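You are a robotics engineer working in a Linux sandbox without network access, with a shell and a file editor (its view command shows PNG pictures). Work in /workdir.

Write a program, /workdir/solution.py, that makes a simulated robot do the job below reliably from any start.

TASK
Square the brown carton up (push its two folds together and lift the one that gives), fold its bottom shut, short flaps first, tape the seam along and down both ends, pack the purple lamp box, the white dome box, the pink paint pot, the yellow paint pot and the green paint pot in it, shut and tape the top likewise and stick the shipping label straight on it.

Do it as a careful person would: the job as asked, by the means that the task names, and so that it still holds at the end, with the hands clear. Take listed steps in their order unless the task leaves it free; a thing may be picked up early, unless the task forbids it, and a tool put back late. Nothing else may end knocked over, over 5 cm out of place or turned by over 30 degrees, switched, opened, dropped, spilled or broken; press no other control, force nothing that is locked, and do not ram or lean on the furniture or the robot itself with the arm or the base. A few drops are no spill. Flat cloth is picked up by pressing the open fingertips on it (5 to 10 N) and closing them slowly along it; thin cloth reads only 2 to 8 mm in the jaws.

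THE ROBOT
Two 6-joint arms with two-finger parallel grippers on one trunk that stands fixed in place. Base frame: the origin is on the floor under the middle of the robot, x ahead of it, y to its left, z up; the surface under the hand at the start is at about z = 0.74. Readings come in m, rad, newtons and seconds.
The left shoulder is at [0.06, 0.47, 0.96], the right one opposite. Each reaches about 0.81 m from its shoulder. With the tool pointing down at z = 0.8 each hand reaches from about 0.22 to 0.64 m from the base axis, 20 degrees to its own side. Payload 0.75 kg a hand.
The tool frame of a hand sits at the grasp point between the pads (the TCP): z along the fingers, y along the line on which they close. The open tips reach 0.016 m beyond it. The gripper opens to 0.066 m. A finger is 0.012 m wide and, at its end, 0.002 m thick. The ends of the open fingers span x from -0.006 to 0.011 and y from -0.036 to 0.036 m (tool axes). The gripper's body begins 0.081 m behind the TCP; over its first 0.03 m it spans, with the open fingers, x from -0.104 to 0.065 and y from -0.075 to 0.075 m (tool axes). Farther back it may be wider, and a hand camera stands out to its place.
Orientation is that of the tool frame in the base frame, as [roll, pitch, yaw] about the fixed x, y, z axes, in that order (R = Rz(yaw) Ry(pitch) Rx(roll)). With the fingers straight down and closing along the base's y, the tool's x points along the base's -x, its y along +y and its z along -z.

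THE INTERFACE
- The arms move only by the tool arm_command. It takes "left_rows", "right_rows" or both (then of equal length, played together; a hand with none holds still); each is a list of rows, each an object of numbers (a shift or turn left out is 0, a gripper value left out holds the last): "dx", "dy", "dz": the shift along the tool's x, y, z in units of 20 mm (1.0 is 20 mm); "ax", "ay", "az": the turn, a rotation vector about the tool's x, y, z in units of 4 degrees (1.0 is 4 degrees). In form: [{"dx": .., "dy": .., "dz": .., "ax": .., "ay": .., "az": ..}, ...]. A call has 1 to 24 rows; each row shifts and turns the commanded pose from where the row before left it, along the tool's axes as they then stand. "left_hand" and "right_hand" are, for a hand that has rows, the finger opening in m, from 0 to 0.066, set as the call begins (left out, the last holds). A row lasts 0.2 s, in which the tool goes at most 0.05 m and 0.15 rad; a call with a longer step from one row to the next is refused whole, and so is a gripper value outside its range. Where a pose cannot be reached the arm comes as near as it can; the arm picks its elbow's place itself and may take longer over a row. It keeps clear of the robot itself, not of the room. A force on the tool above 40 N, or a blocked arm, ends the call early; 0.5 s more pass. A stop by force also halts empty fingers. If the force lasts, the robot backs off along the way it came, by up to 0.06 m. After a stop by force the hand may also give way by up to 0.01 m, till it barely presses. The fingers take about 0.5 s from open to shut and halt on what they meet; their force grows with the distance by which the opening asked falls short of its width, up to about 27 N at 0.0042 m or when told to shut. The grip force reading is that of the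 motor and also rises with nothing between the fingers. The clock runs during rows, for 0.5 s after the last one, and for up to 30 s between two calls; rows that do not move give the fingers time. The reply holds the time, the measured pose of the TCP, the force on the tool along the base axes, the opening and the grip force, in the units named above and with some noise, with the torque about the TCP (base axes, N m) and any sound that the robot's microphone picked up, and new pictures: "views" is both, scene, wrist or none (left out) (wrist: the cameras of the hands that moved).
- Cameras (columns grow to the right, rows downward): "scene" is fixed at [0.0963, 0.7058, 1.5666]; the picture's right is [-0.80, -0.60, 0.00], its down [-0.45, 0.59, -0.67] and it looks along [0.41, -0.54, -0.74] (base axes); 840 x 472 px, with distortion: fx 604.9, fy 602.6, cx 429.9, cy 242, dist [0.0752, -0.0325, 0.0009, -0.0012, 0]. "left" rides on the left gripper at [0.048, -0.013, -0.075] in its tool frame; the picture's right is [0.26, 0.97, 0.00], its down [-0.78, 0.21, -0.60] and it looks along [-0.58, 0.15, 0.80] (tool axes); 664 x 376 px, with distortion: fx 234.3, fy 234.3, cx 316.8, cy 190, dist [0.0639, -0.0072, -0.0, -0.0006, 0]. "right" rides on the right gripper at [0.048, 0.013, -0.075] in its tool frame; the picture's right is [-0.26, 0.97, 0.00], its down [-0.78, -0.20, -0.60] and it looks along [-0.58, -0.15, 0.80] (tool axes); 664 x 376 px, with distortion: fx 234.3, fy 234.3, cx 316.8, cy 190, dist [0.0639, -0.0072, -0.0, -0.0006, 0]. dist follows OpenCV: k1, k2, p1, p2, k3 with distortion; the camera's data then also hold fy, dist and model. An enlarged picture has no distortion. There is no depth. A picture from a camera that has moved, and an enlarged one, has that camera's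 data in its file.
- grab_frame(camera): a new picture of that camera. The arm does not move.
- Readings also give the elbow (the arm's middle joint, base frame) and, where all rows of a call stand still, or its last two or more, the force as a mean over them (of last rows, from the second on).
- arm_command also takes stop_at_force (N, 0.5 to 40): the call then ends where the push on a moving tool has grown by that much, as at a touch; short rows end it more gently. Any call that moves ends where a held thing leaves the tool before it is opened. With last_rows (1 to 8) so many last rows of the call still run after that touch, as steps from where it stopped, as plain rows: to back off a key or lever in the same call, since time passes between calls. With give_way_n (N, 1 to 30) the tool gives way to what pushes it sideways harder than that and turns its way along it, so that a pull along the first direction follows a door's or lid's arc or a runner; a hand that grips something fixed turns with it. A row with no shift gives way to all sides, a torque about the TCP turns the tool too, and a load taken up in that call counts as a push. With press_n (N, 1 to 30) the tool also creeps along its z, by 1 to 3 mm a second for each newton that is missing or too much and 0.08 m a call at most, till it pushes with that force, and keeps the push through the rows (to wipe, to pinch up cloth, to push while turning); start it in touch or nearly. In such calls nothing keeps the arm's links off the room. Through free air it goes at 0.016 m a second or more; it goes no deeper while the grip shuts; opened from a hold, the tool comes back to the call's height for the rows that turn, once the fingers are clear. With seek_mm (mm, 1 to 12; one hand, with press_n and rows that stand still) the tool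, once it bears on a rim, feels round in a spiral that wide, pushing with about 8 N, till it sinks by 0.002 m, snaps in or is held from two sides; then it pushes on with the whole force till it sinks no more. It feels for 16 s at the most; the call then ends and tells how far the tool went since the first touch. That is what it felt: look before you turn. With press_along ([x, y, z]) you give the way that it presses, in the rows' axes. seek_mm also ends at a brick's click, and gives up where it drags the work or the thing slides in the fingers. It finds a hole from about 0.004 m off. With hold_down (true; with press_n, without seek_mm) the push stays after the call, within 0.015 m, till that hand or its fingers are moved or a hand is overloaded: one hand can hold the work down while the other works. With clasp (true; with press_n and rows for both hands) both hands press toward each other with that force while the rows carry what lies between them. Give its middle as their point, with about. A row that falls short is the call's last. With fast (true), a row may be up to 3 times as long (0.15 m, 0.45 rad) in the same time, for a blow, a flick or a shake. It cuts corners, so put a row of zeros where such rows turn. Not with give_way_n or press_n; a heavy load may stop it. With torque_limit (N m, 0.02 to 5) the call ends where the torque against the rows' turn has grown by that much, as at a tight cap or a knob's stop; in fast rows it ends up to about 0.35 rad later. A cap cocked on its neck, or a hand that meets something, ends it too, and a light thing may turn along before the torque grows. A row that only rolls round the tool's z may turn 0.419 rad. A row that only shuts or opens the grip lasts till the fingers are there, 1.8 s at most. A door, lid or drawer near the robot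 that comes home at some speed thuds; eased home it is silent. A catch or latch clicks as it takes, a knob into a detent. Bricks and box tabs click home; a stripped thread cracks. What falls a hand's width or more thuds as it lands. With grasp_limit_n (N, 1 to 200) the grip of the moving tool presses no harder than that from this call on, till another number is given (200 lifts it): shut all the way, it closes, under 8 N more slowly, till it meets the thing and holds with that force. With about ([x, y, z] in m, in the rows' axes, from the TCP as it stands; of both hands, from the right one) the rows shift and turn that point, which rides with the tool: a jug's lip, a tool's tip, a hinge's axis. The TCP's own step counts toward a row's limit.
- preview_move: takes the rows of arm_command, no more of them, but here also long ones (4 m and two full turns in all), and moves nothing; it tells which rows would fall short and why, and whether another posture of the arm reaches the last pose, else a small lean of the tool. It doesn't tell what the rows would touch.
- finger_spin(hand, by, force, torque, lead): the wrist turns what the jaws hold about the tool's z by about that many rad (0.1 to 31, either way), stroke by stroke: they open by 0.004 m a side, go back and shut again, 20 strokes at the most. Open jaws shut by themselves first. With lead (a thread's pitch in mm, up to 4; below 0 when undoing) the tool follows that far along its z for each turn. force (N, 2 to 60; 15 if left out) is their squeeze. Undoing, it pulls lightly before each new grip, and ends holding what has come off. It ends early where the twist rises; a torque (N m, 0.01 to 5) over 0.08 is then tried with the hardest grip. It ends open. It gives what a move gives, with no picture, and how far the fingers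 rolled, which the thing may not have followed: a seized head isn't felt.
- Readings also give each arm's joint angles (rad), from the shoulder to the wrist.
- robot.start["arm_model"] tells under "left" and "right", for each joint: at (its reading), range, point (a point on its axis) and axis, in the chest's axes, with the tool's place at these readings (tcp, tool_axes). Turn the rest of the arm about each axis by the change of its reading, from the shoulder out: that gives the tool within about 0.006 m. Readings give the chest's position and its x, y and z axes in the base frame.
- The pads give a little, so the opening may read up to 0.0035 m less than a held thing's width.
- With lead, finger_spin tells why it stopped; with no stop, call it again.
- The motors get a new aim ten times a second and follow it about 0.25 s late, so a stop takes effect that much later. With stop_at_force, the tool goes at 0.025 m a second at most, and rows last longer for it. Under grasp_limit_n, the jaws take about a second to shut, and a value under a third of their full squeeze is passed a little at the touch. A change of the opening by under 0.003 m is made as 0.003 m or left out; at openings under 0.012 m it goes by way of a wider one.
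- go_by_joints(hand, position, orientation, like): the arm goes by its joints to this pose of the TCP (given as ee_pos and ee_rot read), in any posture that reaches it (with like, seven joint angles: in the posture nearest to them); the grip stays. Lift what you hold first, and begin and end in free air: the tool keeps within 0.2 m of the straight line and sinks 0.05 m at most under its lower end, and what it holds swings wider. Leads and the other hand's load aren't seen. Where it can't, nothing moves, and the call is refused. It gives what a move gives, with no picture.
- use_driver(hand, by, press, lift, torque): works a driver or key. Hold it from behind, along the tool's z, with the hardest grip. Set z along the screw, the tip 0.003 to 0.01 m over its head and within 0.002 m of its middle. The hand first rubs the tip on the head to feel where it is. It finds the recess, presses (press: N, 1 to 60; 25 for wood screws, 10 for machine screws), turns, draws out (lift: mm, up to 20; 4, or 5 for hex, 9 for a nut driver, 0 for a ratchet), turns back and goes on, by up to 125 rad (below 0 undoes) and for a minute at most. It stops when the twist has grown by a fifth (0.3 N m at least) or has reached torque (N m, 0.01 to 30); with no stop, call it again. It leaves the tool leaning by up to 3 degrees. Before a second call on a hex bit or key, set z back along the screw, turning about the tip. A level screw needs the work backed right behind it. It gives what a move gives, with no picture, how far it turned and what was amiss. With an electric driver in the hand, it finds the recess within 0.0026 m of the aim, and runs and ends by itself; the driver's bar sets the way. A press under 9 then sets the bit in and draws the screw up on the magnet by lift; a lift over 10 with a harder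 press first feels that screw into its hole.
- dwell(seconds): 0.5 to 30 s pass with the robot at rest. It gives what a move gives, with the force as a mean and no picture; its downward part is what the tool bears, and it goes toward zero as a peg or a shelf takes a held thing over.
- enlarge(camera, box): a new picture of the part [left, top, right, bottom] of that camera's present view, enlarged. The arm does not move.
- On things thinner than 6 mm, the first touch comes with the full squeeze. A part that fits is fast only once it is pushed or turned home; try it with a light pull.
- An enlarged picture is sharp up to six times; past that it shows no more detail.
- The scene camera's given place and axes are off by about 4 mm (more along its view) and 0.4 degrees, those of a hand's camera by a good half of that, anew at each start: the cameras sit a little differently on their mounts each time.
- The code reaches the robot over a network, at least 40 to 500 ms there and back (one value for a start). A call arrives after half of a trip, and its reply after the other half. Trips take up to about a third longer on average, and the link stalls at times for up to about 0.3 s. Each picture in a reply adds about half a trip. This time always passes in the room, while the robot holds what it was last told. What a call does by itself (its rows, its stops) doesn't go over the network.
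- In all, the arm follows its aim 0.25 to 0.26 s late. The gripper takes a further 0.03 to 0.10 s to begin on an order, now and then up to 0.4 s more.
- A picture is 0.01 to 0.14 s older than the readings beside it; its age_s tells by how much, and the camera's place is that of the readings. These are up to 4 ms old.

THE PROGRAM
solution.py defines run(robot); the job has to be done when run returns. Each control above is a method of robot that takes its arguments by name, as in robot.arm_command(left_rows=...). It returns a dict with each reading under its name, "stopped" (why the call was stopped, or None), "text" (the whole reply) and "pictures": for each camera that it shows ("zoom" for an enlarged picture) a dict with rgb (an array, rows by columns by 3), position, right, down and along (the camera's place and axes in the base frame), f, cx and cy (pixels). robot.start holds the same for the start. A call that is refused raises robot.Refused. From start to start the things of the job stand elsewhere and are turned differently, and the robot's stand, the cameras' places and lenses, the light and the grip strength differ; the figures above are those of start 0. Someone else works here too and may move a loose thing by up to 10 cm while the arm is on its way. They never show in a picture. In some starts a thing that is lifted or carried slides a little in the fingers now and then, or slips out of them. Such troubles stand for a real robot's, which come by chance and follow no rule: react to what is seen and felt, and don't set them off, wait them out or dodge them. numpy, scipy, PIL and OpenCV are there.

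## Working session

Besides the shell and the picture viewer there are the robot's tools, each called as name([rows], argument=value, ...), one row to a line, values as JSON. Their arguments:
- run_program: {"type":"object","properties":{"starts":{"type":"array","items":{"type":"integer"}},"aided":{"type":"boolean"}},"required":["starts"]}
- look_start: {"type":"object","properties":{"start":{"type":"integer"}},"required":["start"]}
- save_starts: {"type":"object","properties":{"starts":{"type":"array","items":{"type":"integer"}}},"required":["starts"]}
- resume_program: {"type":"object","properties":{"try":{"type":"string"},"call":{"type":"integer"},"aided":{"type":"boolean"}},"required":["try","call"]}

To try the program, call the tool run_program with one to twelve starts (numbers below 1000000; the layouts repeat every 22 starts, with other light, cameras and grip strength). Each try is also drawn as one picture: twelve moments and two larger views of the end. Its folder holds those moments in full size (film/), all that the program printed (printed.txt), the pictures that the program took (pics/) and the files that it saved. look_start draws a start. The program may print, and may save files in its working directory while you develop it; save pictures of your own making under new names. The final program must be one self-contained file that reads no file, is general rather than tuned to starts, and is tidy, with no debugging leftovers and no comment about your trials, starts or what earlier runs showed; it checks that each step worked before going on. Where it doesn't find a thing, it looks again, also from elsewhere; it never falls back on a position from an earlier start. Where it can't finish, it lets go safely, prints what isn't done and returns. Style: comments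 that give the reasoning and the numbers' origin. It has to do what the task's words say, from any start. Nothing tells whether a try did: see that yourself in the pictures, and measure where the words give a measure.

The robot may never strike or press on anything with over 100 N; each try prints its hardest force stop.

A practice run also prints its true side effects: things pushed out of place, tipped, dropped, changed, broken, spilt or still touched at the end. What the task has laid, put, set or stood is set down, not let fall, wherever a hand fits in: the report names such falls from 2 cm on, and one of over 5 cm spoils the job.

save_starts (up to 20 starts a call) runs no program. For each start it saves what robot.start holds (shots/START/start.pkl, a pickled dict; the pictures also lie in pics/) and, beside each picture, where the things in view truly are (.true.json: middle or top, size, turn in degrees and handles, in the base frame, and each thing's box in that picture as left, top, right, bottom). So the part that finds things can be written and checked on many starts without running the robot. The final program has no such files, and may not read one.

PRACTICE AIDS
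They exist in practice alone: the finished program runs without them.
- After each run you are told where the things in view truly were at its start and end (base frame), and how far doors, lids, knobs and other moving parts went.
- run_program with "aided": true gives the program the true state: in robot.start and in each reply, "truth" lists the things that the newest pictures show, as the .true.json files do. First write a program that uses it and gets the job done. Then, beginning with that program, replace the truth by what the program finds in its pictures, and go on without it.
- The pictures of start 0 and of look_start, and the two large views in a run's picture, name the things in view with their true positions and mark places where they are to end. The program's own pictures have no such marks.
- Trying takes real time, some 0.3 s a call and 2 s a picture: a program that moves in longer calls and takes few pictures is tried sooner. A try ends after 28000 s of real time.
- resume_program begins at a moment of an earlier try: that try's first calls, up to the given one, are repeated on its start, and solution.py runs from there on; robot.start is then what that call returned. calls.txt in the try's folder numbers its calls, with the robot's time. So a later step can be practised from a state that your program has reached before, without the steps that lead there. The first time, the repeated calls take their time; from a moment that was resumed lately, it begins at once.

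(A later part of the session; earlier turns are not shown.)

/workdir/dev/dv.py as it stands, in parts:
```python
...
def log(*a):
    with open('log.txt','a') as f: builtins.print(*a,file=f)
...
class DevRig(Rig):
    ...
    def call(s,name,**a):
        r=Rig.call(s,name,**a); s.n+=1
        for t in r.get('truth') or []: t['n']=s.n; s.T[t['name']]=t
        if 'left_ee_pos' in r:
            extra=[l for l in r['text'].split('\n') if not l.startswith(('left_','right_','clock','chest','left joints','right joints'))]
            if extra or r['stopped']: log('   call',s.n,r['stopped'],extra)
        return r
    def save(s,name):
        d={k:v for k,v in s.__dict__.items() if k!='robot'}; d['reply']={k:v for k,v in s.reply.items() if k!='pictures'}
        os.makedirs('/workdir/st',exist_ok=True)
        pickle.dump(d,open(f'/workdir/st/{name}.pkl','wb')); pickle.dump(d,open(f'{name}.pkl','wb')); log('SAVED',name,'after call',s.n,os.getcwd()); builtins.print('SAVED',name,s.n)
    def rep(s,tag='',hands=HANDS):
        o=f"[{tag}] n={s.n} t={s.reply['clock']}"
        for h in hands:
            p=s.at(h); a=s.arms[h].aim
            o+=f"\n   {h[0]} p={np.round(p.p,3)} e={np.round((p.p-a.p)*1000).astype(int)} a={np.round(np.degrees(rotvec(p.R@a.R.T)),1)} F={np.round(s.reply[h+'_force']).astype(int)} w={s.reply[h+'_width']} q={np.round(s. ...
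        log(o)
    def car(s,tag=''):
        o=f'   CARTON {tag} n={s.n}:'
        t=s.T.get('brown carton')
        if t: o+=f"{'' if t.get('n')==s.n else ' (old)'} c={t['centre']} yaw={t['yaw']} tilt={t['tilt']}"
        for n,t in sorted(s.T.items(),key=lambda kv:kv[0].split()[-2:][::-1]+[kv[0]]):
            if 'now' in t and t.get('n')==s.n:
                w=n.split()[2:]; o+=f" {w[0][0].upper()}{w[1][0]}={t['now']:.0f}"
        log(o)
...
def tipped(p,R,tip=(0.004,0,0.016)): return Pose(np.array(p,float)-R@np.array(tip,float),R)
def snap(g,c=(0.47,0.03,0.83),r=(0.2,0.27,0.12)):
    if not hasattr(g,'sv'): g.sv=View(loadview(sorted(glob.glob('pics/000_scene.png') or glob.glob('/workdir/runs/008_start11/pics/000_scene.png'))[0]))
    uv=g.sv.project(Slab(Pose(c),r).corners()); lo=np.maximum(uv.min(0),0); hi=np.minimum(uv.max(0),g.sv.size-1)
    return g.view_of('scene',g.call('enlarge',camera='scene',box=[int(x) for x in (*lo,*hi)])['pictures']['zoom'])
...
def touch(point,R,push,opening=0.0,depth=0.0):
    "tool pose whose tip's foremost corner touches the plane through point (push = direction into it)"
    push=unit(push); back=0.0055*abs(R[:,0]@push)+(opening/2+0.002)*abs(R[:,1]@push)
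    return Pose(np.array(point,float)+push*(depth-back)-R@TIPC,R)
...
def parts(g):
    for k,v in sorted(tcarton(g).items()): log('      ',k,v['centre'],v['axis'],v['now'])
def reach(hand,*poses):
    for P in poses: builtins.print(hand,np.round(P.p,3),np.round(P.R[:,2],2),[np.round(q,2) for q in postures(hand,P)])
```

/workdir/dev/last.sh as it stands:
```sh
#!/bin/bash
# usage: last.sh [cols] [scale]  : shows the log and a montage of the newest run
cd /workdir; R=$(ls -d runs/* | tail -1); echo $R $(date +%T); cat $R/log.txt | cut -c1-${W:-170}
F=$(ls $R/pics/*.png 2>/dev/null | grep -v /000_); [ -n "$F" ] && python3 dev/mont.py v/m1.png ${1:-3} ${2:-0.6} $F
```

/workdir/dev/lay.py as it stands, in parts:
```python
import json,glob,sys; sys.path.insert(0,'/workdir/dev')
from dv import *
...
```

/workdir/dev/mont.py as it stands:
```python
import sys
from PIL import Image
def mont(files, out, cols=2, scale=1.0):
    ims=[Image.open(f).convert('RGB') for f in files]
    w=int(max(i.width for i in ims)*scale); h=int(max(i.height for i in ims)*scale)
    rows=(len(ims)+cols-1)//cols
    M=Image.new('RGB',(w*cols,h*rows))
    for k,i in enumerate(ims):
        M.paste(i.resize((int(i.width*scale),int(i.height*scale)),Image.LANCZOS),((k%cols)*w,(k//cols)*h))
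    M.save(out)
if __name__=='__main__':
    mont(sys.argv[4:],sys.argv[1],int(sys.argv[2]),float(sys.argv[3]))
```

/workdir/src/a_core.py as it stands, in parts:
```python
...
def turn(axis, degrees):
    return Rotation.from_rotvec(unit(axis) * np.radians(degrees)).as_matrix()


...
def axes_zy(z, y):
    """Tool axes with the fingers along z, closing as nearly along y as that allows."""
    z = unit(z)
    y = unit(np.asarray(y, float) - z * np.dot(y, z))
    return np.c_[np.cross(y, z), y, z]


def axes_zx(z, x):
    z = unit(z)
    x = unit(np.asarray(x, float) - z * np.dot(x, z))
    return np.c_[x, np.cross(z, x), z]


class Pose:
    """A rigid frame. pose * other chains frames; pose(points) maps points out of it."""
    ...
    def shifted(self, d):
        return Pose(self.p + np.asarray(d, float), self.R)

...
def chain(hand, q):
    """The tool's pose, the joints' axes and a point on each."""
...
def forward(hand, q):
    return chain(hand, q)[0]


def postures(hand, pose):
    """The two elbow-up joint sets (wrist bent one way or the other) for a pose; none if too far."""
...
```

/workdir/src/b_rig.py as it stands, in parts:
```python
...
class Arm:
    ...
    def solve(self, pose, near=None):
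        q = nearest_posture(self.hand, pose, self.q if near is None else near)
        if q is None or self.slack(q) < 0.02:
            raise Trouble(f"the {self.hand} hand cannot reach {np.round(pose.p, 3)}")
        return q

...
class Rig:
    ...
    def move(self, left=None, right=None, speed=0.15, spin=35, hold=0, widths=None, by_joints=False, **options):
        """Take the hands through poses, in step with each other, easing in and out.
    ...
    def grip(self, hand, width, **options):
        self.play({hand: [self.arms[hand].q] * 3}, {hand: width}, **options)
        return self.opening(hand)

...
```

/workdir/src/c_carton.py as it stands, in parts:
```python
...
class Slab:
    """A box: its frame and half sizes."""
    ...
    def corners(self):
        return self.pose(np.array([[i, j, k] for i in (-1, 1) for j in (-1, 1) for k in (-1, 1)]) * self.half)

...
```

```bash
cd /workdir; W=200 dev/last.sh 3 0.7 | sed 's/ q=.*//'
```

```text
runs/030_start11 07:02:50
[free] n=53 t=149.0
   r p=[ 0.479 -0.073  0.941] e=[-1 -1 -1] a=[-0.  -0.1 -0. ] F=[-7 -6 -1] w=0.0
[free] n=54 t=150.6
   r p=[ 0.46  -0.073  0.94 ] e=[ 0 -1 -1] a=[ 0.3  0.2 -0.4] F=[8 5 1] w=0.0
[press] n=55 t=152.4
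   r p=[ 0.459 -0.067  0.93 ] e=[-1  5 13] a=[ 1.7 -0.8  0.1] F=[ 2  3 14] w=0.0
   CARTON  n=55: c=[0.483, -0.004, 0.742] yaw=-90.0 tilt=0 Bb=0 Fb=0 Rb=-0 Bt=0 Rt=-0 Bw=87 Lw=93 Rw=93
[drag] n=56 t=154.0
   r p=[ 0.477 -0.067  0.93 ] e=[-3  5 13] a=[ 1.4 -0.5  0.6] F=[-9 -4  8] w=0.0
   CARTON  n=56: c=[0.497, -0.007, 0.742] yaw=-86.0 tilt=0 Bb=0 Fb=0 Lb=-0 Rb=-0 Bt=0 Rt=-0 Bw=86 Lw=94 Rw=94
[drag] n=57 t=155.6
   r p=[ 0.497 -0.068  0.93 ] e=[-3  4 12] a=[ 1.3 -0.5  0.6] F=[-9 -4  7] w=0.0
   CARTON  n=57: c=[0.513, -0.011, 0.742] yaw=-81.0 tilt=0 Bb=0 Fb=0 Lb=-0 Rb=-0 Bt=0 Rt=-0 Bw=84 Lw=96 Rw=96
[drag] n=58 t=157.2
   r p=[ 0.483 -0.072  0.931] e=[ 3  0 14] a=[ 1.4 -1.3 -0.3] F=[9 5 5] w=0.0
   CARTON  n=58: c=[0.513, -0.011, 0.746] yaw=-81.0 tilt=4 Bb=0 Fb=4 Lb=-0 Rb=-0 Bt=0 Rt=-0 Bw=85 Lw=95 Rw=95
[drag] n=59 t=158.8
   r p=[ 0.464 -0.071  0.931] e=[ 4  1 14] a=[ 1.4 -1.5 -0.4] F=[8 6 5] w=0.0
   CARTON  n=59: c=[0.497, -0.019, 0.746] yaw=-84.0 tilt=5 Bb=0 Fb=4 Lb=0 Rb=0 Bt=0 Rt=-0 Bw=82 Lw=98 Rw=98
   CARTON  n=60: c=[0.487, -0.024, 0.742] yaw=-88.0 tilt=0 Bb=0 Lb=0 Rb=0 Bt=0 Rt=-0 Bw=89 Lw=91 Rw=91
[pinch] n=64 t=170.2
   r p=[ 0.375 -0.087  0.917] e=[0 1 1] a=[0.9 0.4 0.2] F=[-1 -1  3] w=0.0032
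   CARTON  n=64: c=[0.488, -0.024, 0.742] yaw=-87.0 tilt=0 Bb=-2 Fb=1 Lb=0 Rb=0 Bt=0 Rt=-0 Bw=88 Lw=92 Rw=92
[lift] n=66 t=173.0
   r p=[ 0.376 -0.088  0.945] e=[ 1  0 -1] a=[ 0.   0.2 -0.1] F=[ 1  1 -4] w=0.0024
   CARTON  n=66: c=[0.48, -0.026, 0.758] yaw=-87.0 tilt=6 Bb=-3 Fb=1 Lb=0 Rb=0 Bt=0 Rt=-0 Bw=94 Lw=86 Rw=86
[lift] n=67 t=175.8
   r p=[ 0.376 -0.089  0.991] e=[ 1 -2 -5] a=[-0.1  0.6 -0.3] F=[-1  0 -6] w=0.0024
   CARTON  n=67: c=[0.475, -0.03, 0.801] yaw=-87.0 tilt=7 Bb=-2 Fb=1 Lb=0 Rb=-0 Bt=0 Rt=-0 Bw=94 Rw=86
[lift] n=68 t=179.1
   r p=[ 0.376 -0.089  1.061] e=[ 1 -2 -5] a=[-0.2  0.6  0.1] F=[-1  1 -6] w=0.0024
   CARTON  n=68: c=[0.474, -0.029, 0.87] yaw=-87.0 tilt=8 Bb=-2 Fb=1 Lb=0 Rb=-0 Bt=0 Bw=94 Lw=86 Rw=86
```

View /workdir/v/m1.png

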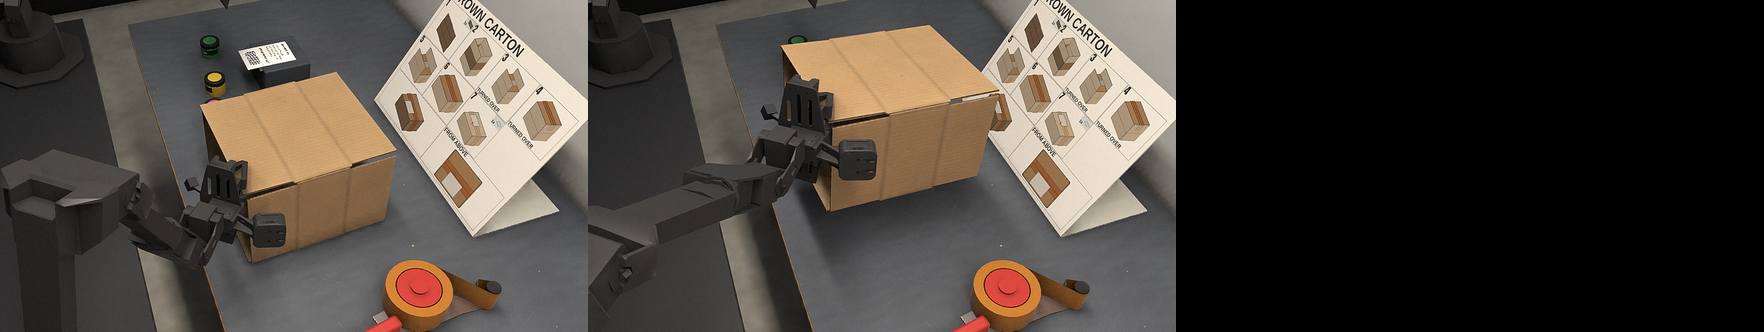

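```bash
cd /workdir; cat > solution.py <<'E'
import sys; sys.path.insert(0,'/workdir/dev')
from dv import *
def clasp(C,side,tilt,depth,w):
    n=C.R[:,1]*side; upv=C.R[:,2]
    z=-n*np.cos(np.radians(tilt))-upv*np.sin(np.radians(tilt))
    return touch(C.p+n*0.124,axes_zx(z,-upv),-n,w,depth)
C0=Pose([0.483,-0.003,0.832])
def run(robot):
    g=DevRig(robot,'/workdir/st/sq91.pkl')
    g.move(right=g.right.aim.shifted([0,-0.06,0.03]))
    both=lambda C,t,d,**k: g.move(clasp(C,1,t,d,0),clasp(C,-1,t,d,0),**k)
    both(C0.shifted([0,0,0.1]),25,-0.04,by_joints=True)
    for w,t in ((0,25),(0.02,25),(0,12),(0.05,12),(0.05,35)):
        log('---',w,t)
        both(C0,t,-0.02,widths={'left':w,'right':w})
        both(C0,t,0.011,speed=0.04); g.car()
        both(C0.shifted([0,0,0.02]),t,0.011,speed=0.04); g.car(); g.rep()
        both(C0,t,0.011,speed=0.04); both(C0,t,-0.02)
E
```

```text
(no output)
```

resume_program(try="019_start11", call=49, aided=true)

```text
start 11: the program ran to its end; ended at 188 s after 27 calls; force stops 0; side effects: none; picture: runs/031_start11/film.png
truly, at the start (base frame, m): brown carton middle [0.48, 0.085, 0.742], turned -90.0 degrees; purple lamp box middle [0.445, -0.481, 0.756], turned 147.0 degrees; brown carton inside top [0.435, 0.085, 0.828], turned -90.0 degrees; white dome box middle [0.313, -0.424, 0.76], turned 169.0 degrees; pink paint pot middle [0.404, 0.252, 0.76], turned 4.0 degrees; yellow paint pot middle [0.43, 0.347, 0.76], turned -136.0 degrees; green paint pot middle [0.457, 0.494, 0.76], turned -67.0 degrees; shipping label middle [0.555, 0.34, 0.815], turned -90.0 degrees; brown carton back bottom flap middle [0.386, -0.085, 0.752], turned to 0.0 degrees (shut 90.0, open 0.0); brown carton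 left bottom flap middle [0.39, 0.12, 0.749], turned to 0.0 degrees (shut 90.0, open 0.0); label feeder middle [0.581, 0.34, 0.777], turned -90.0 degrees; brown carton right bottom flap middle [0.39, -0.12, 0.745], turned to -0.0 degrees (shut 90.0, open 0.0); brown carton left wall middle [0.48, 0.12, 0.749], turned to 2.0 degrees (shut 90.0, open 0.0); brown carton front bottom flap middle [0.386, 0.085, 0.742], turned to 0.0 degrees (shut 90.0, open 0.0); brown carton back wall middle [0.48, -0.085, 0.752], turned to 178.0 degrees (shut 90.0, open 0.0); brown carton right wall middle [0.48, -0.12, 0.745], turned to 2.0 degrees (shut 90.0, open 0.0)
truly, at the end (base frame, m): brown carton middle [0.491, 0.05, 0.742], turned -90.0 degrees; purple lamp box middle [0.445, -0.481, 0.756], turned 147.0 degrees; white dome box middle [0.313, -0.424, 0.76], turned 169.0 degrees; pink paint pot middle [0.404, 0.252, 0.76], turned 4.0 degrees; yellow paint pot middle [0.43, 0.347, 0.76], turned -136.0 degrees; green paint pot middle [0.457, 0.494, 0.76], turned -67.0 degrees; shipping label middle [0.555, 0.34, 0.815], turned -90.0 degrees; brown carton left wall middle [0.491, 0.13, 0.819], turned to 61.2 degrees (shut 90.0, open 0.0); brown carton right wall middle [0.492, -0.113, 0.817], turned to 61.2 degrees (shut 90.0, open 0.0); brown carton left bottom flap middle [0.401, 0.13, 0.819], turned to -0.0 degrees (shut 90.0, open 0.0); brown carton right bottom flap middle [0.402, -0.113, 0.817], turned to -0.0 degrees (shut 90.0, open 0.0); brown carton left top flap middle [0.581, 0.131, 0.819], turned to -0.0 degrees (shut 90.0, open 0.0); brown carton right top flap middle [0.582, -0.112, 0.817], turned to -0.0 degrees (shut 90.0, open 0.0); brown carton back wall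 middle [0.492, -0.032, 0.895], turned to 118.8 degrees (shut 90.0, open 0.0); brown carton back bottom flap middle [0.398, -0.033, 0.895], turned to 0.0 degrees (shut 90.0, open 0.0); brown carton front bottom flap middle [0.398, 0.049, 0.742], turned to 0.2 degrees (shut 90.0, open 0.0)
truly, parts that move: brown carton back bottom flap turns from 90 (shut) to 0 (open) degrees: 0 at the start, 0 to 0 on the way, 0 at the end; brown carton left bottom flap turns from 90 (shut) to 0 (open) degrees: 0 at the start, 0 to 0 on the way, -0 at the end; brown carton right bottom flap turns from 90 (shut) to 0 (open) degrees: -0 at the start, -0 to -0 on the way, -0 at the end; brown carton left wall turns from 90 (shut) to 0 (open) degrees: 2 at the start, 2 to 91.1 on the way, 61.2 at the end; brown carton front bottom flap turns from 90 (shut) to 0 (open) degrees: 0 at the start, 0 to 0.2 on the way, 0.2 at the end; brown carton back wall turns from 90 (shut) to 0 (open) degrees: 178 at the start, 88.9 to 178 on the way, 118.8 at the end; brown carton right wall turns from 90 (shut) to 0 (open) degrees: 2 at the start, 2 to 91.1 on the way, 61.2 at the end; brown carton right top flap turns from 90 (shut) to 0 (open) degrees: -0 at the start, -0 to -0 on the way, -0 at the end
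```

```bash
cd /workdir; W=200 dev/last.sh 3 0.7 | sed 's/ q=.*//; s/ [BLRF][bt]=[-0-9]*//g'
```

```text
runs/031_start11 07:05:17
--- 0 25
   CARTON  n=53: c=[0.483, -0.003, 0.742] yaw=-90.0 tilt=0 Bw=89 Lw=91 Rw=91
   CARTON  n=54: c=[0.483, -0.002, 0.742] yaw=-90.0 tilt=0 Bw=90 Lw=90 Rw=90
[] n=54 t=151.5
   l p=[0.488 0.134 0.86 ] e=[ 5  9 -2] a=[ 0.9 -0.1  0.9] F=[ 6  5 -3] w=0.0
   r p=[ 0.488 -0.142  0.858] e=[  5 -11  -5] a=[-0.6  0.1 -1.1] F=[ 5 -5 -4] w=0.0
--- 0.02 25
   CARTON  n=58: c=[0.483, -0.002, 0.742] yaw=-90.0 tilt=0 Bw=90 Lw=90 Rw=90
   CARTON  n=59: c=[0.483, -0.002, 0.742] yaw=-90.0 tilt=0 Bw=90 Lw=90 Rw=90
[] n=59 t=159.9
   l p=[0.487 0.134 0.86 ] e=[ 4  9 -3] a=[0.7 0.1 0.7] F=[ 5  8 -3] w=0.0199
   r p=[ 0.486 -0.142  0.857] e=[  3 -11  -6] a=[-0.5 -0.1 -0.9] F=[ 5 -6 -4] w=0.0199
--- 0 12
   CARTON  n=63: c=[0.49, -0.001, 0.742] yaw=-90.0 tilt=0 Bw=90 Lw=90 Rw=90
   CARTON  n=64: c=[0.489, 0.004, 0.759] yaw=-90.0 tilt=0 Bw=93 Lw=87 Rw=87
[] n=64 t=168.2
   l p=[0.489 0.135 0.858] e=[ 6  9 -1] a=[0.6 0.4 1. ] F=[ 6  6 -4] w=0.0
   r p=[ 0.488 -0.143  0.855] e=[  5 -11  -5] a=[-0.6  0.4 -1.3] F=[ 5 -7 -4] w=0.0
--- 0.05 12
   CARTON  n=68: c=[0.493, 0.006, 0.742] yaw=-90.0 tilt=0 Bw=94 Lw=86 Rw=86
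   CARTON  n=69: c=[0.494, 0.006, 0.759] yaw=-90.0 tilt=0 Bw=95 Lw=85 Rw=85
[] n=69 t=176.6
   l p=[0.488 0.135 0.859] e=[ 5  9 -1] a=[ 0.6 -0.3  0.9] F=[ 6  8 -4] w=0.0497
   r p=[ 0.488 -0.143  0.853] e=[  5 -11  -6] a=[-0.5  0.2 -1.1] F=[ 6 -8 -5] w=0.05
--- 0.05 35
   CARTON  n=73: c=[0.492, 0.024, 0.759] yaw=-90.0 tilt=8 Bw=117 Lw=63 Rw=63
   CARTON  n=74: c=[0.492, 0.031, 0.762] yaw=-89.0 tilt=10 Bw=119 Lw=61 Rw=61
[] n=74 t=185.1
   l p=[0.483 0.123 0.867] e=[0 0 2] a=[ 0.4 -0.4  0.1] F=[ 2 -1 -2] w=0.0497
   r p=[ 0.482 -0.132  0.86 ] e=[-1 -3 -4] a=[-0.4  0.   0. ] F=[-1 -2 -3] w=0.05
```

```bash
cd /workdir
cat > solution.py <<'E'
import sys; sys.path.insert(0,'/workdir/dev')
from dv import *
C0=Pose([0.483,-0.003,0.829],LYING)
C1=Pose([0.42,0.0,0.876],np.c_[Y,X,-Z])
az=np.radians(38)
GR=tipped([-0.025,0.087,-0.108],axes_zy([np.sin(az),0,np.cos(az)],Y))
def shortflap(C,end,side,ang,r,lean,depth=0.0,w=0.0):
    # side=+1: the wall at +x of the carton frame
    out=C.R[:,0]*side; up=C.R[:,2]*end; a=np.radians(ang)
    along=up*np.cos(a)-out*np.sin(a); n=out*np.cos(a)+up*np.sin(a)
    p=C.p+out*0.122+up*0.047+along*r+n*0.002
    l=np.radians(lean); R=axes_zx(-up*np.cos(l)-out*np.sin(l),out-up*0.01)
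    return touch(p,R,-n,w,depth)
def carry():
    return [C0.shifted([0,0,0.09])*GR]+[Pose(C0.p+(C1.p-C0.p)*t*[1,1,0]+[0,0,0.09],turn(Y,90*t)@LYING)*GR for t in (0.25,0.5,0.75,1)]
def run(robot):
    g=DevRig(robot,'/workdir/st/sq91.pkl')
    g.move(right=g.right.aim.shifted([0,-0.06,0.08]))
    P=C0*GR
    g.move(right=(P*Pose([0,0,-0.07])).shifted([0,0,0.14]),by_joints=True,widths={'right':0.04})
    g.move(right=[P*Pose([0,0,-0.06]),P]); g.grip('right',0.0); g.rep('pinch',['right']); g.car()
    g.move(right=carry(),speed=0.1,spin=25); g.rep('turned',['right']); g.car(); parts(g)
    g.move(right=C1.shifted([0,0,-0.001])*GR,speed=0.05); g.rep('down',['right']); g.car()
    g.grip('right',0.04); g.car(); g.move(right=g.right.aim*Pose([0,0,-0.07])); g.car(); parts(g); snap(g,(0.44,0,0.88)); g.save('stood')
E
python3 - <<'E'
import sys; sys.path.insert(0,'/workdir'); 
from solution import *
reach('right',(C0*GR*Pose([0,0,-0.07])).shifted([0,0,0.14]),C0*GR*Pose([0,0,-0.06]),C0*GR,*carry(),C1*GR*Pose([0,0,-0.07]))
reach('right',*[shortflap(C1,-1,-1,a,0.06,l) for a,l in ((0,60),(60,45),(130,30))])
E
```

```text
right [ 0.31  -0.084  1.056] [0.79 0.62 0.  ] [array([ 1.23, -0.  ,  2.32, -2.39,  0.91, -2.1 ]), array([ 1.23, -0.  ,  2.32,  0.76, -0.91,  1.04])]
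right [ 0.318 -0.078  0.916] [0.79 0.62 0.  ] [array([ 1.21,  0.47,  2.34, -2.57,  1.29, -1.75]), array([ 1.21,  0.47,  2.34,  0.58, -1.29,  1.39])]
right [ 0.365 -0.041  0.916] [0.79 0.62 0.  ] [array([ 1.12,  0.55,  2.14, -2.64,  1.16, -1.79]), array([ 1.12,  0.55,  2.14,  0.5 , -1.16,  1.36])]
right [ 0.365 -0.041  1.006] [0.79 0.62 0.  ] [array([ 1.12,  0.28,  2.13, -2.56,  0.94, -1.94]), array([ 1.12,  0.28,  2.13,  0.58, -0.94,  1.2 ])]
right [ 0.391 -0.04   1.045] [ 0.73  0.62 -0.3 ] [array([ 1.03,  0.12,  1.95, -2.09,  0.36, -2.24]), array([ 1.03,  0.12,  1.95,  1.05, -0.36,  0.9 ])]
right [ 0.429 -0.04   1.064] [ 0.56  0.62 -0.56] [array([ 0.87,  0.17,  1.64, -0.09,  0.36,  2.23]), array([ 0.87,  0.17,  1.64,  3.05, -0.36, -0.92])]
right [ 0.471 -0.039  1.061] [ 0.3   0.62 -0.73] [array([0.72, 0.38, 1.22, 0.36, 0.86, 2.02]), array([ 0.72,  0.38,  1.22, -2.79, -0.86, -1.13])]
right [ 0.507 -0.038  1.037] [ 0.    0.62 -0.79] [array([0.6 , 0.75, 0.63, 0.54, 1.37, 2.17]), array([ 0.6 ,  0.75,  0.63, -2.6 , -1.37, -0.97])]
right [ 0.507 -0.081  1.049] [ 0.    0.62 -0.79] [array([0.54, 0.62, 0.83, 0.57, 1.35, 2.08]), array([ 0.54,  0.62,  0.83, -2.57, -1.35, -1.06])]
right [ 0.42  -0.138  0.995] [ 0.    0.87 -0.5 ] [array([ 0.41,  0.24,  1.82,  1.24,  0.99, -1.85]), array([ 0.41,  0.24,  1.82, -1.9 , -0.99,  1.29])]
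right [ 0.42 -0.08  0.97] [ 0.    0.71 -0.71] [array([ 0.6 ,  0.35,  1.6 ,  0.85,  0.89, -1.42]), array([ 0.6 ,  0.35,  1.6 , -2.29, -0.89,  1.72])]
right [ 0.42  -0.076  0.906] [ 0.    0.5  -0.87] [array([ 0.69,  0.48,  1.51,  0.53,  0.88, -1.17]), array([ 0.69,  0.48,  1.51, -2.62, -0.88,  1.97])]
```

```bash
cd /workdir; python3 - <<'E'
s=open('solution.py').read()
s=s.replace("g.move(right=carry(),speed=0.1,spin=25);","g.move(right=carry()[0].shifted([0,0,0.02]),speed=0.1); g.rep('lifted',['right']); g.car(); g.move(right=C1.shifted([0,0,0.02])*GR,speed=0.1,spin=25,by_joints=True);")
s=s.replace("Pose([0.42,0.0,0.876]","Pose([0.41,-0.02,0.876]")
s+='''    L=lambda a,l,r=0.06: shortflap(C1,-1,1,a,r,l); Rr=lambda a,l,r=0.06: shortflap(C1,-1,-1,a,r,l)
    g.move(right=g.right.aim.shifted([0,-0.12,0.02]))
    g.move(L(-5,50).shifted([0,0.04,0.03]),Rr(-5,50).shifted([0,-0.04,0.03]),by_joints=True,widths={'left':0,'right':0})
    g.move(L(-5,50),Rr(-5,50)); g.rep(); g.car()
    for a,l in ((15,50),(40,50),(65,45),(90,40),(110,35),(130,30)):
        g.move(L(a,l),Rr(a,l),speed=0.06); g.rep(str(a)); g.car()
    snap(g,(0.44,0,0.88)); g.call('dwell',seconds=15); g.rep('held'); g.car()
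    g.move([L(100,35),L(60,45)],[Rr(100,35),Rr(60,45)],speed=0.05); g.rep(); g.car(); parts(g); snap(g,(0.44,0,0.88)); g.save('short')
'''
open('solution.py','w').write(s)
E
python3 - <<'E'
import sys; sys.path.insert(0,'/workdir'); 
from solution import *
a=postures('right',carry()[0].shifted([0,0,0.02]))[1]; b=postures('right',C1.shifted([0,0,0.02])*GR)[0]
for t in np.linspace(0,1,9):
    c=Slab(forward('right',a+(b-a)*t)*GR.inv(),(0.124,0.089,0.136)).corners(); print(c.min(0),c.max(0))
reach('left',shortflap(C1,-1,1,-5,0.06,50).shifted([0,0.04,0.03]),shortflap(C1,-1,1,130,0.06,30))
E
```

```text
[ 0.347 -0.127  0.85 ] [0.619 0.121 1.028]
[ 0.3329 -0.1027  0.7841] [0.6452 0.1607 1.0233]
[ 0.3207 -0.0849  0.7327] [0.6556 0.1905 1.0223]
[ 0.3116 -0.0743  0.6977] [0.6517 0.2088 1.0239]
[ 0.3065 -0.0716  0.6797] [0.6356 0.2144 1.0268]
[ 0.3056 -0.0771  0.6781] [0.61   0.2065 1.0299]
[ 0.3083 -0.0912  0.692 ] [0.5771 0.1849 1.0323]
[ 0.3138 -0.1143  0.7198] [0.5394 0.151  1.0331]
[ 0.321 -0.144  0.76 ] [0.499 0.104 1.032]
left [0.41  0.162 1.026] [-0.   -0.77 -0.64] [array([ 0.42,  0.13,  1.76,  0.94,  1.05, -1.57]), array([ 0.42,  0.13,  1.76, -2.2 , -1.05,  1.57])]
left [0.41  0.056 0.906] [-0.   -0.5  -0.87] [array([ 0.73,  0.49,  1.48,  0.51,  0.87, -1.11]), array([ 0.73,  0.49,  1.48, -2.63, -0.87,  2.03])]
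```

```bash
cd /workdir; cat >> dev/dv.py <<'E'
def swing(hand,a,b,point,n=12,arc=0.0):
    "wrist joints go straight from a to b while the tool-fixed point goes straight"
    pa,pb=forward(hand,a)(point),forward(hand,b)(point); out=[]; q=a.copy()
    for t in np.arange(1,n+1)/n:
        q=np.r_[q[:3],(a+(b-a)*t)[3:]]; goal=pa+(pb-pa)*t+Z*arc*np.sin(np.pi*t)
        for _ in range(8):
            P,ax,pt=chain(hand,q); p=P(point); J=np.cross(ax[:3],p-pt[:3]).T
            q[:3]+=np.clip(np.linalg.solve(J,goal-p),-0.2,0.2)
        out.append(q.copy())
    return out
E
python3 - <<'E'
s=open('solution.py').read()
s=s.replace("g.move(right=C1.shifted([0,0,0.02])*GR,speed=0.1,spin=25,by_joints=True);","g.move(right=swing('right',g.right.q,g.right.solve(C1.shifted([0,0,0.04])*GR),GR.inv().p),speed=0.1,spin=25);")
open('solution.py','w').write(s)
E
python3 - <<'E'
import sys; sys.path.insert(0,'/workdir'); 
from solution import *
a=postures('right',carry()[0].shifted([0,0,0.02]))[1]; b=postures('right',C1.shifted([0,0,0.04])*GR)[0]
for q in swing('right',a,b,GR.inv().p):
    c=Slab(forward('right',q)*GR.inv(),(0.124,0.089,0.136)).corners(); print(c.min(0),c.max(0),np.round(q,2))
E
```

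```text
[ 0.3271 -0.1353  0.8257] [0.6268 0.1265 1.0485] [ 1.07  0.15  2.12  0.61 -0.7   1.23]
[ 0.3115 -0.1424  0.804 ] [0.6301 0.1307 1.0663] [ 1.02  0.09  2.09  0.6  -0.52  1.31]
[ 0.3001 -0.1483  0.7854] [0.6294 0.1338 1.0811] [ 0.96  0.06  2.05  0.6  -0.34  1.39]
[ 0.2926 -0.1529  0.7701] [0.6247 0.1356 1.0926] [ 0.9   0.04  1.99  0.59 -0.16  1.47]
[ 0.2887 -0.1564  0.7583] [0.6164 0.1363 1.1005] [0.84 0.05 1.91 0.59 0.02 1.55]
[ 0.2882 -0.1587  0.7504] [0.6048 0.1357 1.1046] [0.78 0.08 1.81 0.59 0.2  1.63]
[ 0.287  -0.1598  0.7464] [0.5939 0.1339 1.1048] [0.73 0.13 1.7  0.58 0.39 1.7 ]
[ 0.2886 -0.1596  0.7465] [0.5801 0.1309 1.1008] [0.68 0.19 1.58 0.58 0.57 1.78]
[ 0.2933 -0.158   0.7506] [0.5632 0.1265 1.0929] [0.64 0.28 1.43 0.57 0.75 1.86]
[ 0.301  -0.1549  0.7583] [0.5433 0.1206 1.0814] [0.61 0.38 1.27 0.57 0.93 1.94]
[ 0.3107 -0.1502  0.7686] [0.5215 0.1131 1.0673] [0.59 0.5  1.08 0.57 1.11 2.02]
[ 0.321 -0.144  0.78 ] [0.499 0.104 1.052] [0.58 0.63 0.86 0.56 1.29 2.1 ]
```

```bash
cd /workdir; sed -i 's/GR.inv().p),speed/GR.inv().p,arc=0.025),speed/' solution.py
```

```text
(no output)
```

resume_program(try="019_start11", call=49, aided=true)

```text
start 11: the program ran to its end; ended at 203 s after 24 calls; force stops 0; side effects: none; picture: runs/032_start11/film.png
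truly, at the start (base frame, m): brown carton middle [0.48, 0.085, 0.742], turned -90.0 degrees; purple lamp box middle [0.445, -0.481, 0.756], turned 147.0 degrees; brown carton inside top [0.435, 0.085, 0.828], turned -90.0 degrees; white dome box middle [0.313, -0.424, 0.76], turned 169.0 degrees; pink paint pot middle [0.404, 0.252, 0.76], turned 4.0 degrees; yellow paint pot middle [0.43, 0.347, 0.76], turned -136.0 degrees; green paint pot middle [0.457, 0.494, 0.76], turned -67.0 degrees; shipping label middle [0.555, 0.34, 0.815], turned -90.0 degrees; brown carton back bottom flap middle [0.386, -0.085, 0.752], turned to 0.0 degrees (shut 90.0, open 0.0); brown carton left bottom flap middle [0.39, 0.12, 0.749], turned to 0.0 degrees (shut 90.0, open 0.0); label feeder middle [0.581, 0.34, 0.777], turned -90.0 degrees; brown carton right bottom flap middle [0.39, -0.12, 0.745], turned to -0.0 degrees (shut 90.0, open 0.0); brown carton left wall middle [0.48, 0.12, 0.749], turned to 2.0 degrees (shut 90.0, open 0.0); brown carton front bottom flap middle [0.386, 0.085, 0.742], turned to 0.0 degrees (shut 90.0, open 0.0); brown carton back wall middle [0.48, -0.085, 0.752], turned to 178.0 degrees (shut 90.0, open 0.0); brown carton right wall middle [0.48, -0.12, 0.745], turned to 2.0 degrees (shut 90.0, open 0.0)
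truly, at the end (base frame, m): brown carton middle [0.324, -0.018, 0.876], turned -90.0 degrees; purple lamp box middle [0.445, -0.481, 0.756], turned 147.0 degrees; white dome box middle [0.313, -0.424, 0.76], turned 169.0 degrees; pink paint pot middle [0.404, 0.252, 0.76], turned 4.0 degrees; yellow paint pot middle [0.43, 0.347, 0.76], turned -136.0 degrees; green paint pot middle [0.457, 0.494, 0.76], turned -67.0 degrees; shipping label middle [0.555, 0.34, 0.815], turned -90.0 degrees; brown carton right bottom flap middle [0.412, -0.098, 0.934], turned to 75.6 degrees (shut 90.0, open 0.0); brown carton left bottom flap middle [0.41, 0.062, 0.934], turned to 75.7 degrees (shut 90.0, open 0.0); brown carton right wall middle [0.412, -0.14, 0.876], turned to 89.5 degrees (shut 90.0, open 0.0); brown carton left wall middle [0.411, 0.104, 0.876], turned to 89.5 degrees (shut 90.0, open 0.0); brown carton front bottom flap middle [0.324, -0.018, 0.97], turned to 0.2 degrees (shut 90.0, open 0.0); brown carton back bottom flap middle [0.498, -0.018, 0.97], turned to 0.2 degrees (shut 90.0, open 0.0); brown carton back wall middle [0.498, -0.018, 0.876], turned to 90.5 degrees (shut 90.0, open 0.0); brown carton right top flap middle [0.412, -0.14, 0.787], turned to -0.0 degrees (shut 90.0, open 0.0); brown carton left top flap middle [0.411, 0.104, 0.787], turned to -0.0 degrees (shut 90.0, open 0.0)
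truly, parts that move: brown carton back bottom flap turns from 90 (shut) to 0 (open) degrees: 0 at the start, -2.4 to 1.5 on the way, 0.2 at the end; brown carton left bottom flap turns from 90 (shut) to 0 (open) degrees: 0 at the start, 0 to 125.2 on the way, 75.7 at the end; brown carton right bottom flap turns from 90 (shut) to 0 (open) degrees: -0 at the start, -0 to 125 on the way, 75.6 at the end; brown carton left wall turns from 90 (shut) to 0 (open) degrees: 2 at the start, 2 to 90.7 on the way, 89.5 at the end; brown carton front bottom flap turns from 90 (shut) to 0 (open) degrees: 0 at the start, 0 to 0.2 on the way, 0.2 at the end; brown carton back wall turns from 90 (shut) to 0 (open) degrees: 178 at the start, 89.3 to 178 on the way, 90.5 at the end; brown carton right wall turns from 90 (shut) to 0 (open) degrees: 2 at the start, 2 to 90.7 on the way, 89.5 at the end; brown carton right top flap turns from 90 (shut) to 0 (open) degrees: -0 at the start, -0 to -0 on the way, -0 at the end
SAVED stood 59
SAVED short 73
```

```bash
cd /workdir; W=200 dev/last.sh 3 0.7 | sed 's/ q=.*//'
```

```text
runs/032_start11 07:09:10
[pinch] n=53 t=150.2
   r p=[ 0.365 -0.043  0.914] e=[ 0 -2 -2] a=[-0.2  0.1 -0. ] F=[-2 -3  3] w=0.0024
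   CARTON  n=53: c=[0.483, -0.004, 0.742] yaw=-90.0 tilt=0 Bb=0 Fb=0 Lb=-0 Rb=-0 Bt=0 Bw=89 Lw=91 Rw=91
[lifted] n=54 t=152.4
   r p=[ 0.366 -0.043  1.019] e=[ 1 -2 -7] a=[-0.4  0.7 -0.3] F=[-1  0 -5] w=0.0024
   CARTON  n=54: c=[0.475, -0.003, 0.843] yaw=-90.0 tilt=3 Bb=2 Fb=0 Lb=-0 Rb=-0 Bt=0 Bw=90 Lw=90 Rw=90
[turned] n=55 t=157.5
   r p=[ 0.498 -0.06   1.031] e=[ 1 -2 -3] a=[-0.4 -0.3  0.3] F=[-8 -6 -4] w=0.0024
   CARTON  n=55: c=[0.326, -0.02, 0.903] yaw=-89.0 tilt=87 Bb=-2 Fb=0 Lb=-0 Rb=-0 Bt=0 Bw=90 Lw=90 Rw=90
       back bottom flap [0.497, -0.018, 1.005] [0.01, -1.0, 0.01] -2.4
       back top flap [0.504, -0.019, 0.818] [-0.01, 1.0, -0.01] 0.0
       back wall [0.499, -0.019, 0.911] [-0.05, 0.01, 1.0] 90.5
       front bottom flap [0.321, -0.02, 0.996] [-0.01, 1.0, -0.01] 0.2
       left bottom flap [0.407, 0.103, 0.996] [1.0, 0.01, 0.05] -0.0
       left wall [0.411, 0.102, 0.906] [-0.05, 0.01, 1.0] 89.5
       right bottom flap [0.41, -0.141, 0.998] [-1.0, -0.01, -0.05] -0.0
       right wall [0.415, -0.141, 0.908] [-0.05, 0.01, 1.0] 89.5
[down] n=56 t=159.6
   r p=[ 0.5   -0.06   0.995] e=[ 3 -2  2] a=[ 0.7 -0.4 -0.2] F=[8 4 9] w=0.0024
   CARTON  n=56: c=[0.325, -0.018, 0.876] yaw=-90.0 tilt=90 Bb=0 Fb=0 Lb=-0 Rb=-0 Bt=0 Bw=90 Lw=90 Rw=90
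   CARTON  n=57: c=[0.325, -0.018, 0.876] yaw=-90.0 tilt=90 Bb=0 Fb=0 Lb=-0 Rb=-0 Bt=0 Bw=90 Lw=90 Rw=90
   CARTON  n=58: c=[0.325, -0.018, 0.876] yaw=-90.0 tilt=90 Bb=0 Fb=0 Lb=-0 Rb=-0 Bw=90 Lw=90 Rw=90
       back bottom flap [0.499, -0.018, 0.97] [0.01, -1.0, 0.0] 0.2
       back wall [0.499, -0.018, 0.876] [0.0, 0.0, 1.0] 90.5
       front bottom flap [0.325, -0.018, 0.97] [-0.01, 1.0, 0.0] 0.2
       left bottom flap [0.411, 0.104, 0.966] [1.0, 0.0, 0.0] -0.0
       left wall [0.411, 0.104, 0.876] [0.0, 0.0, 1.0] 89.5
       right bottom flap [0.413, -0.14, 0.966] [-1.0, 0.0, 0.0] -0.0
       right wall [0.413, -0.14, 0.876] [0.0, 0.0, 1.0] 89.5
SAVED stood after call 59 /workdir/runs/032_start11
[] n=63 t=174.5
   l p=[0.41  0.123 0.995] e=[ 0  1 -1] a=[0.1 0.2 0.1] F=[-5  3 -1] w=0.0
   r p=[ 0.41  -0.163  0.993] e=[ 0 -1 -3] a=[-0.1  0.3 -0. ] F=[-4 -2  1] w=0.0
   CARTON  n=63: c=[0.325, -0.018, 0.876] yaw=-90.0 tilt=90 Bb=0 Fb=0 Lb=-0 Rb=-0 Rt=-0 Bw=90 Lw=90 Rw=90
[15] n=64 t=176.1
   l p=[0.412 0.104 0.995] e=[ 2  4 -1] a=[ 0.4 -0.2  0.1] F=[-4  8  0] w=0.0
   r p=[ 0.412 -0.145  0.993] e=[ 2 -5 -3] a=[-0.2  0.2 -0.4] F=[-4 -8  1] w=0.0
   CARTON  n=64: c=[0.325, -0.018, 0.876] yaw=-90.0 tilt=90 Bb=0 Fb=0 Lb=11 Rb=10 Rt=-0 Bw=90 Lw=90 Rw=90
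[40] n=65 t=177.7
   l p=[0.413 0.079 0.984] e=[3 5 0] a=[0.4 0.1 0.4] F=[-4  8  1] w=0.0
   r p=[ 0.412 -0.121  0.983] e=[ 2 -6 -1] a=[-0.6 -0.1 -0.5] F=[-4 -8  2] w=0.0
   CARTON  n=65: c=[0.325, -0.018, 0.876] yaw=-90.0 tilt=90 Bb=0 Fb=0 Lb=36 Rb=34 Rt=-0 Bw=90 Lw=90 Rw=90
[65] n=66 t=179.4
   l p=[0.413 0.061 0.968] e=[3 4 1] a=[ 0.1 -0.3  0.1] F=[-6  9  3] w=0.0
   r p=[ 0.413 -0.103  0.968] e=[ 3 -6  1] a=[-0.1 -0.3 -0.2] F=[-4 -8  3] w=0.0
   CARTON  n=66: c=[0.325, -0.018, 0.876] yaw=-90.0 tilt=90 Bb=0 Fb=0 Lb=61 Rb=59 Lt=-0 Bw=90 Lw=90 Rw=90
[90] n=67 t=181.0
   l p=[0.414 0.052 0.948] e=[4 3 4] a=[-0.1 -0.3  0.4] F=[-5  7  3] w=0.0
   r p=[ 0.413 -0.093  0.946] e=[ 3 -4  3] a=[ 0.1 -0.6 -0.4] F=[-3 -6  3] w=0.0
   CARTON  n=67: c=[0.326, -0.018, 0.876] yaw=-90.0 tilt=90 Bb=0 Fb=0 Lb=86 Rb=85 Rt=-0 Bw=90 Lw=90 Rw=90
[110] n=68 t=182.4
   l p=[0.409 0.046 0.928] e=[-1 -2  4] a=[-0.4 -0.3 -0.1] F=[-5  4  3] w=0.0
   r p=[ 0.41  -0.088  0.928] e=[0 0 4] a=[ 0.6 -0.5 -0.2] F=[-5 -2  4] w=0.0
   CARTON  n=68: c=[0.325, -0.018, 0.876] yaw=-90.0 tilt=90 Bb=0 Fb=0 Lb=105 Rb=105 Lt=-0 Bw=90 Lw=90 Rw=90
[130] n=69 t=183.8
   l p=[0.41  0.053 0.911] e=[ 0 -3  5] a=[-0.4 -0.4 -0.4] F=[-5  3  2] w=0.0
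   r p=[ 0.409 -0.093  0.909] e=[-1  2  3] a=[ 0.6 -0.2  0.2] F=[-4 -1  2] w=0.0
   CARTON  n=69: c=[0.325, -0.018, 0.876] yaw=-90.0 tilt=90 Bb=0 Fb=0 Lb=125 Rb=125 Lt=-0 Bw=90 Lw=90 Rw=90
[held] n=71 t=200.1
   l p=[0.41  0.052 0.909] e=[ 0 -3  3] a=[-0.2 -0.4 -0.7] F=[-3 -1  2] w=0.0
   r p=[ 0.409 -0.092  0.908] e=[-1  3  2] a=[ 0.5 -0.2  0.4] F=[-1  1  2] w=0.0
   CARTON  n=71: c=[0.325, -0.018, 0.876] yaw=-90.0 tilt=90 Bb=0 Fb=0 Lb=125 Rb=125 Lt=-0 Bw=90 Lw=90 Rw=90
[] n=72 t=202.5
   l p=[0.413 0.062 0.971] e=[3 2 0] a=[ 0.3 -0.1  0.4] F=[ 6 -4 -1] w=0.0
   r p=[ 0.411 -0.102  0.969] e=[ 1 -2 -1] a=[-0.2  0.1  0.1] F=[ 5  4 -1] w=0.0
   CARTON  n=72: c=[0.324, -0.018, 0.876] yaw=-90.0 tilt=90 Bb=0 Fb=0 Lb=76 Rb=76 Rt=-0 Bw=90 Lw=90 Rw=90
       back bottom flap [0.498, -0.018, 0.97] [0.01, -1.0, 0.0] 0.2
       back wall [0.498, -0.018, 0.876] [0.0, 0.0, 1.0] 90.5
       front bottom flap [0.324, -0.018, 0.97] [-0.01, 1.0, 0.0] 0.2
       left bottom flap [0.41, 0.062, 0.934] [1.0, 0.0, 0.0] 75.7
       left wall [0.411, 0.104, 0.876] [0.0, 0.0, 1.0] 89.5
       right bottom flap [0.412, -0.098, 0.934] [-1.0, 0.0, 0.0] 75.6
       right top flap [0.412, -0.14, 0.787] [1.0, 0.0, 0.0] -0.0
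       right wall [0.412, -0.14, 0.876] [0.0, 0.0, 1.0] 89.5
SAVED short after call 73 /workdir/runs/032_start11
```

View /workdir/v/m1.png

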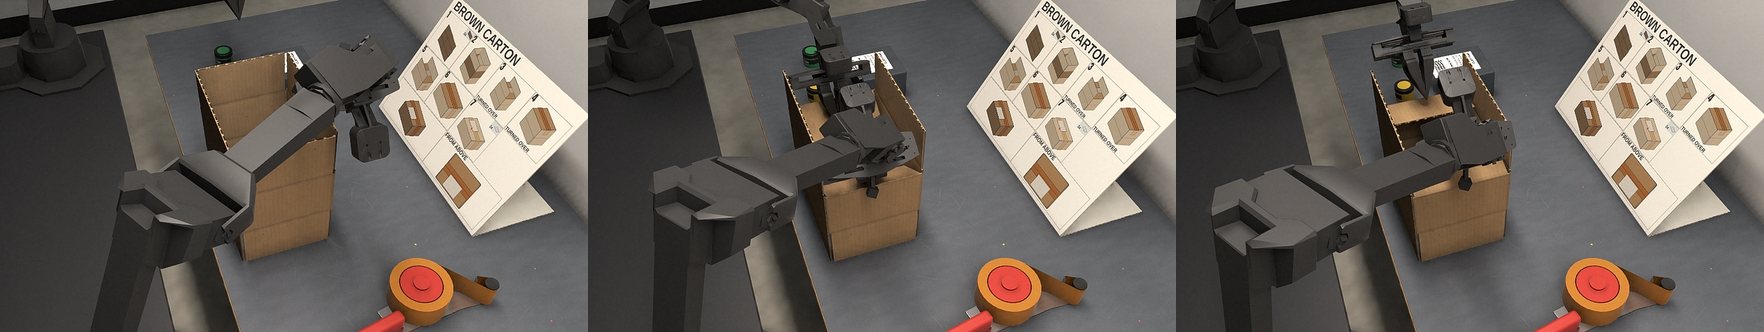

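```bash
cd /workdir; cp solution.py dev/e_stand.py; cat > solution.py <<'E'
import sys; sys.path.insert(0,'/workdir/dev')
from dv import *
C1=Pose([0.411,-0.018,0.876],np.c_[Y,X,-Z])
C2=Pose([0.41,-0.02,0.876],turn(Z,-90)@C1.R)
az=np.radians(38)
GR=tipped([-0.0,0.087,-0.108],axes_zy([np.sin(az),0,np.cos(az)],Y))
def longflap(C,end,side,ang,r,lean,depth=0.0,w=0.0):
    out=Y*side; up=Z; a=np.radians(ang)
    along=up*np.cos(a)-out*np.sin(a); n=out*np.cos(a)+up*np.sin(a)
    p=C.p+out*0.087+up*0.051+along*r+n*0.002
    l=np.radians(lean); R=axes_zx(-up*np.cos(l)-out*np.sin(l),out-up*0.01)
    return touch(p,R,-n,w,depth)
Rh=axes_zx(turn(Y,-25)@-Z,-X)
hold=lambda z,x=-0.09,w=0.066: touch(C2.p+[x,0,0.053+z],Rh,-Z,0)
def run(robot):
    g=DevRig(robot,'/workdir/st/short.pkl')
    g.move(g.left.aim.shifted([0,0.05,0.1]),g.right.aim.shifted([0,-0.05,0.1]))
    g.move(left=g.left.aim.shifted([0,0.15,0]))
    g.move(right=C1*GR*Pose([0,0,-0.06]),by_joints=True,widths={'right':0.04})
    g.move(right=C1*GR); g.grip('right',0); g.car()
    g.move(right=[Pose(C1.p+[0,0,0.012],turn(Z,-a)@C1.R)*GR for a in range(0,91,15)]+[C2.shifted([0,0,-0.001])*GR],speed=0.1,spin=25)
    g.grip('right',0.04); g.move(right=g.right.aim*Pose([0,0,-0.07])); g.car(); parts(g)
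    L=lambda a,l,r=0.06: longflap(C2,-1,1,a,r,l); Rr=lambda a,l,r=0.06: longflap(C2,-1,-1,a,r,l)
    g.move(right=g.right.aim.shifted([0,-0.08,0.02]))
    g.move(L(-5,50).shifted([0,0.04,0.03]),Rr(-5,50).shifted([0,-0.04,0.03]),by_joints=True,widths={'left':0,'right':0})
    g.move(L(-5,50),Rr(-5,50)); g.car(); g.save('yawed')
    for a,l in ((15,50),(30,50),(45,50),(70,50),(97,50)):
        g.move(L(a,l),Rr(a,l),speed=0.06); g.rep(str(a)); g.car()
    snap(g,(0.44,0,0.88)); g.call('dwell',seconds=15); g.rep('held'); g.car()
    g.move([L(70,50),L(30,50),L(20,50).shifted([0,0.03,0.06])],[Rr(70,50),Rr(30,50),Rr(20,50).shifted([0,-0.12,0.06])],speed=0.05); g.car(); parts(g); snap(g,(0.44,0,0.88))
    g.move(left=hold(0.1),by_joints=True,widths={'left':0.066}); g.car()
    for z in (0.04,0.02,0.0,-0.012):
        g.move(left=hold(z),speed=0.05); g.rep(str(z),['left']); g.car()
    snap(g,(0.44,0,0.88)); g.save('held')
E
python3 - <<'E'
import sys; sys.path.insert(0,'/workdir'); 
from solution import *
reach('right',C1*GR*Pose([0,0,-0.06]),*[Pose(C1.p+[0,0,0.012],turn(Z,-a)@C1.R)*GR for a in range(0,91,30)])
reach('left',hold(0.1),hold(0),longflap(C2,-1,1,20,0.06,50))
E
```

```text
right [ 0.498 -0.068  1.041] [ 0.    0.62 -0.79] [array([0.57, 0.61, 0.87, 0.57, 1.31, 2.09]), array([ 0.57,  0.61,  0.87, -2.57, -1.31, -1.05])]
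right [ 0.498 -0.031  1.006] [ 0.    0.62 -0.79] [array([0.62, 0.71, 0.81, 0.56, 1.24, 2.12]), array([ 0.62,  0.71,  0.81, -2.59, -1.24, -1.03])]
right [ 0.48  -0.073  1.006] [ 0.31  0.53 -0.79] [array([0.68, 0.38, 1.37, 0.32, 0.79, 2.62]), array([ 0.68,  0.38,  1.37, -2.83, -0.79, -0.52])]
right [ 0.443 -0.1    1.006] [ 0.53  0.31 -0.79] [array([ 0.84,  0.22,  1.6 , -0.3 ,  0.7 , -2.66]), array([ 0.84,  0.22,  1.6 ,  2.84, -0.7 ,  0.49])]
right [ 0.398 -0.105  1.006] [ 0.62  0.   -0.79] [array([ 1.04,  0.25,  1.56, -0.66,  1.06, -1.85]), array([ 1.04,  0.25,  1.56,  2.49, -1.06,  1.29])]
left [ 0.317 -0.02   1.048] [ 0.42  0.   -0.91] [array([ 1.23,  0.64,  0.72, -0.41,  1.62,  1.18]), array([ 1.23,  0.64,  0.72,  2.73, -1.62, -1.97])]
left [ 0.317 -0.02   0.948] [ 0.42  0.   -0.91] [array([ 1.23,  0.62,  1.09, -0.43,  1.3 ,  1.32]), array([ 1.23,  0.62,  1.09,  2.72, -1.3 , -1.82])]
left [0.41  0.059 0.998] [-0.   -0.77 -0.64] [array([ 0.63,  0.32,  1.59,  0.93,  0.88, -1.43]), array([ 0.63,  0.32,  1.59, -2.21, -0.88,  1.71])]
```

```bash
cd /workdir; sed -i 's/axes_zy(\[np.sin(az),0,np.cos(az)\],Y))/axes_zy([np.sin(az),0,np.cos(az)],-Y))/' solution.py
```

```text
(no output)
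```

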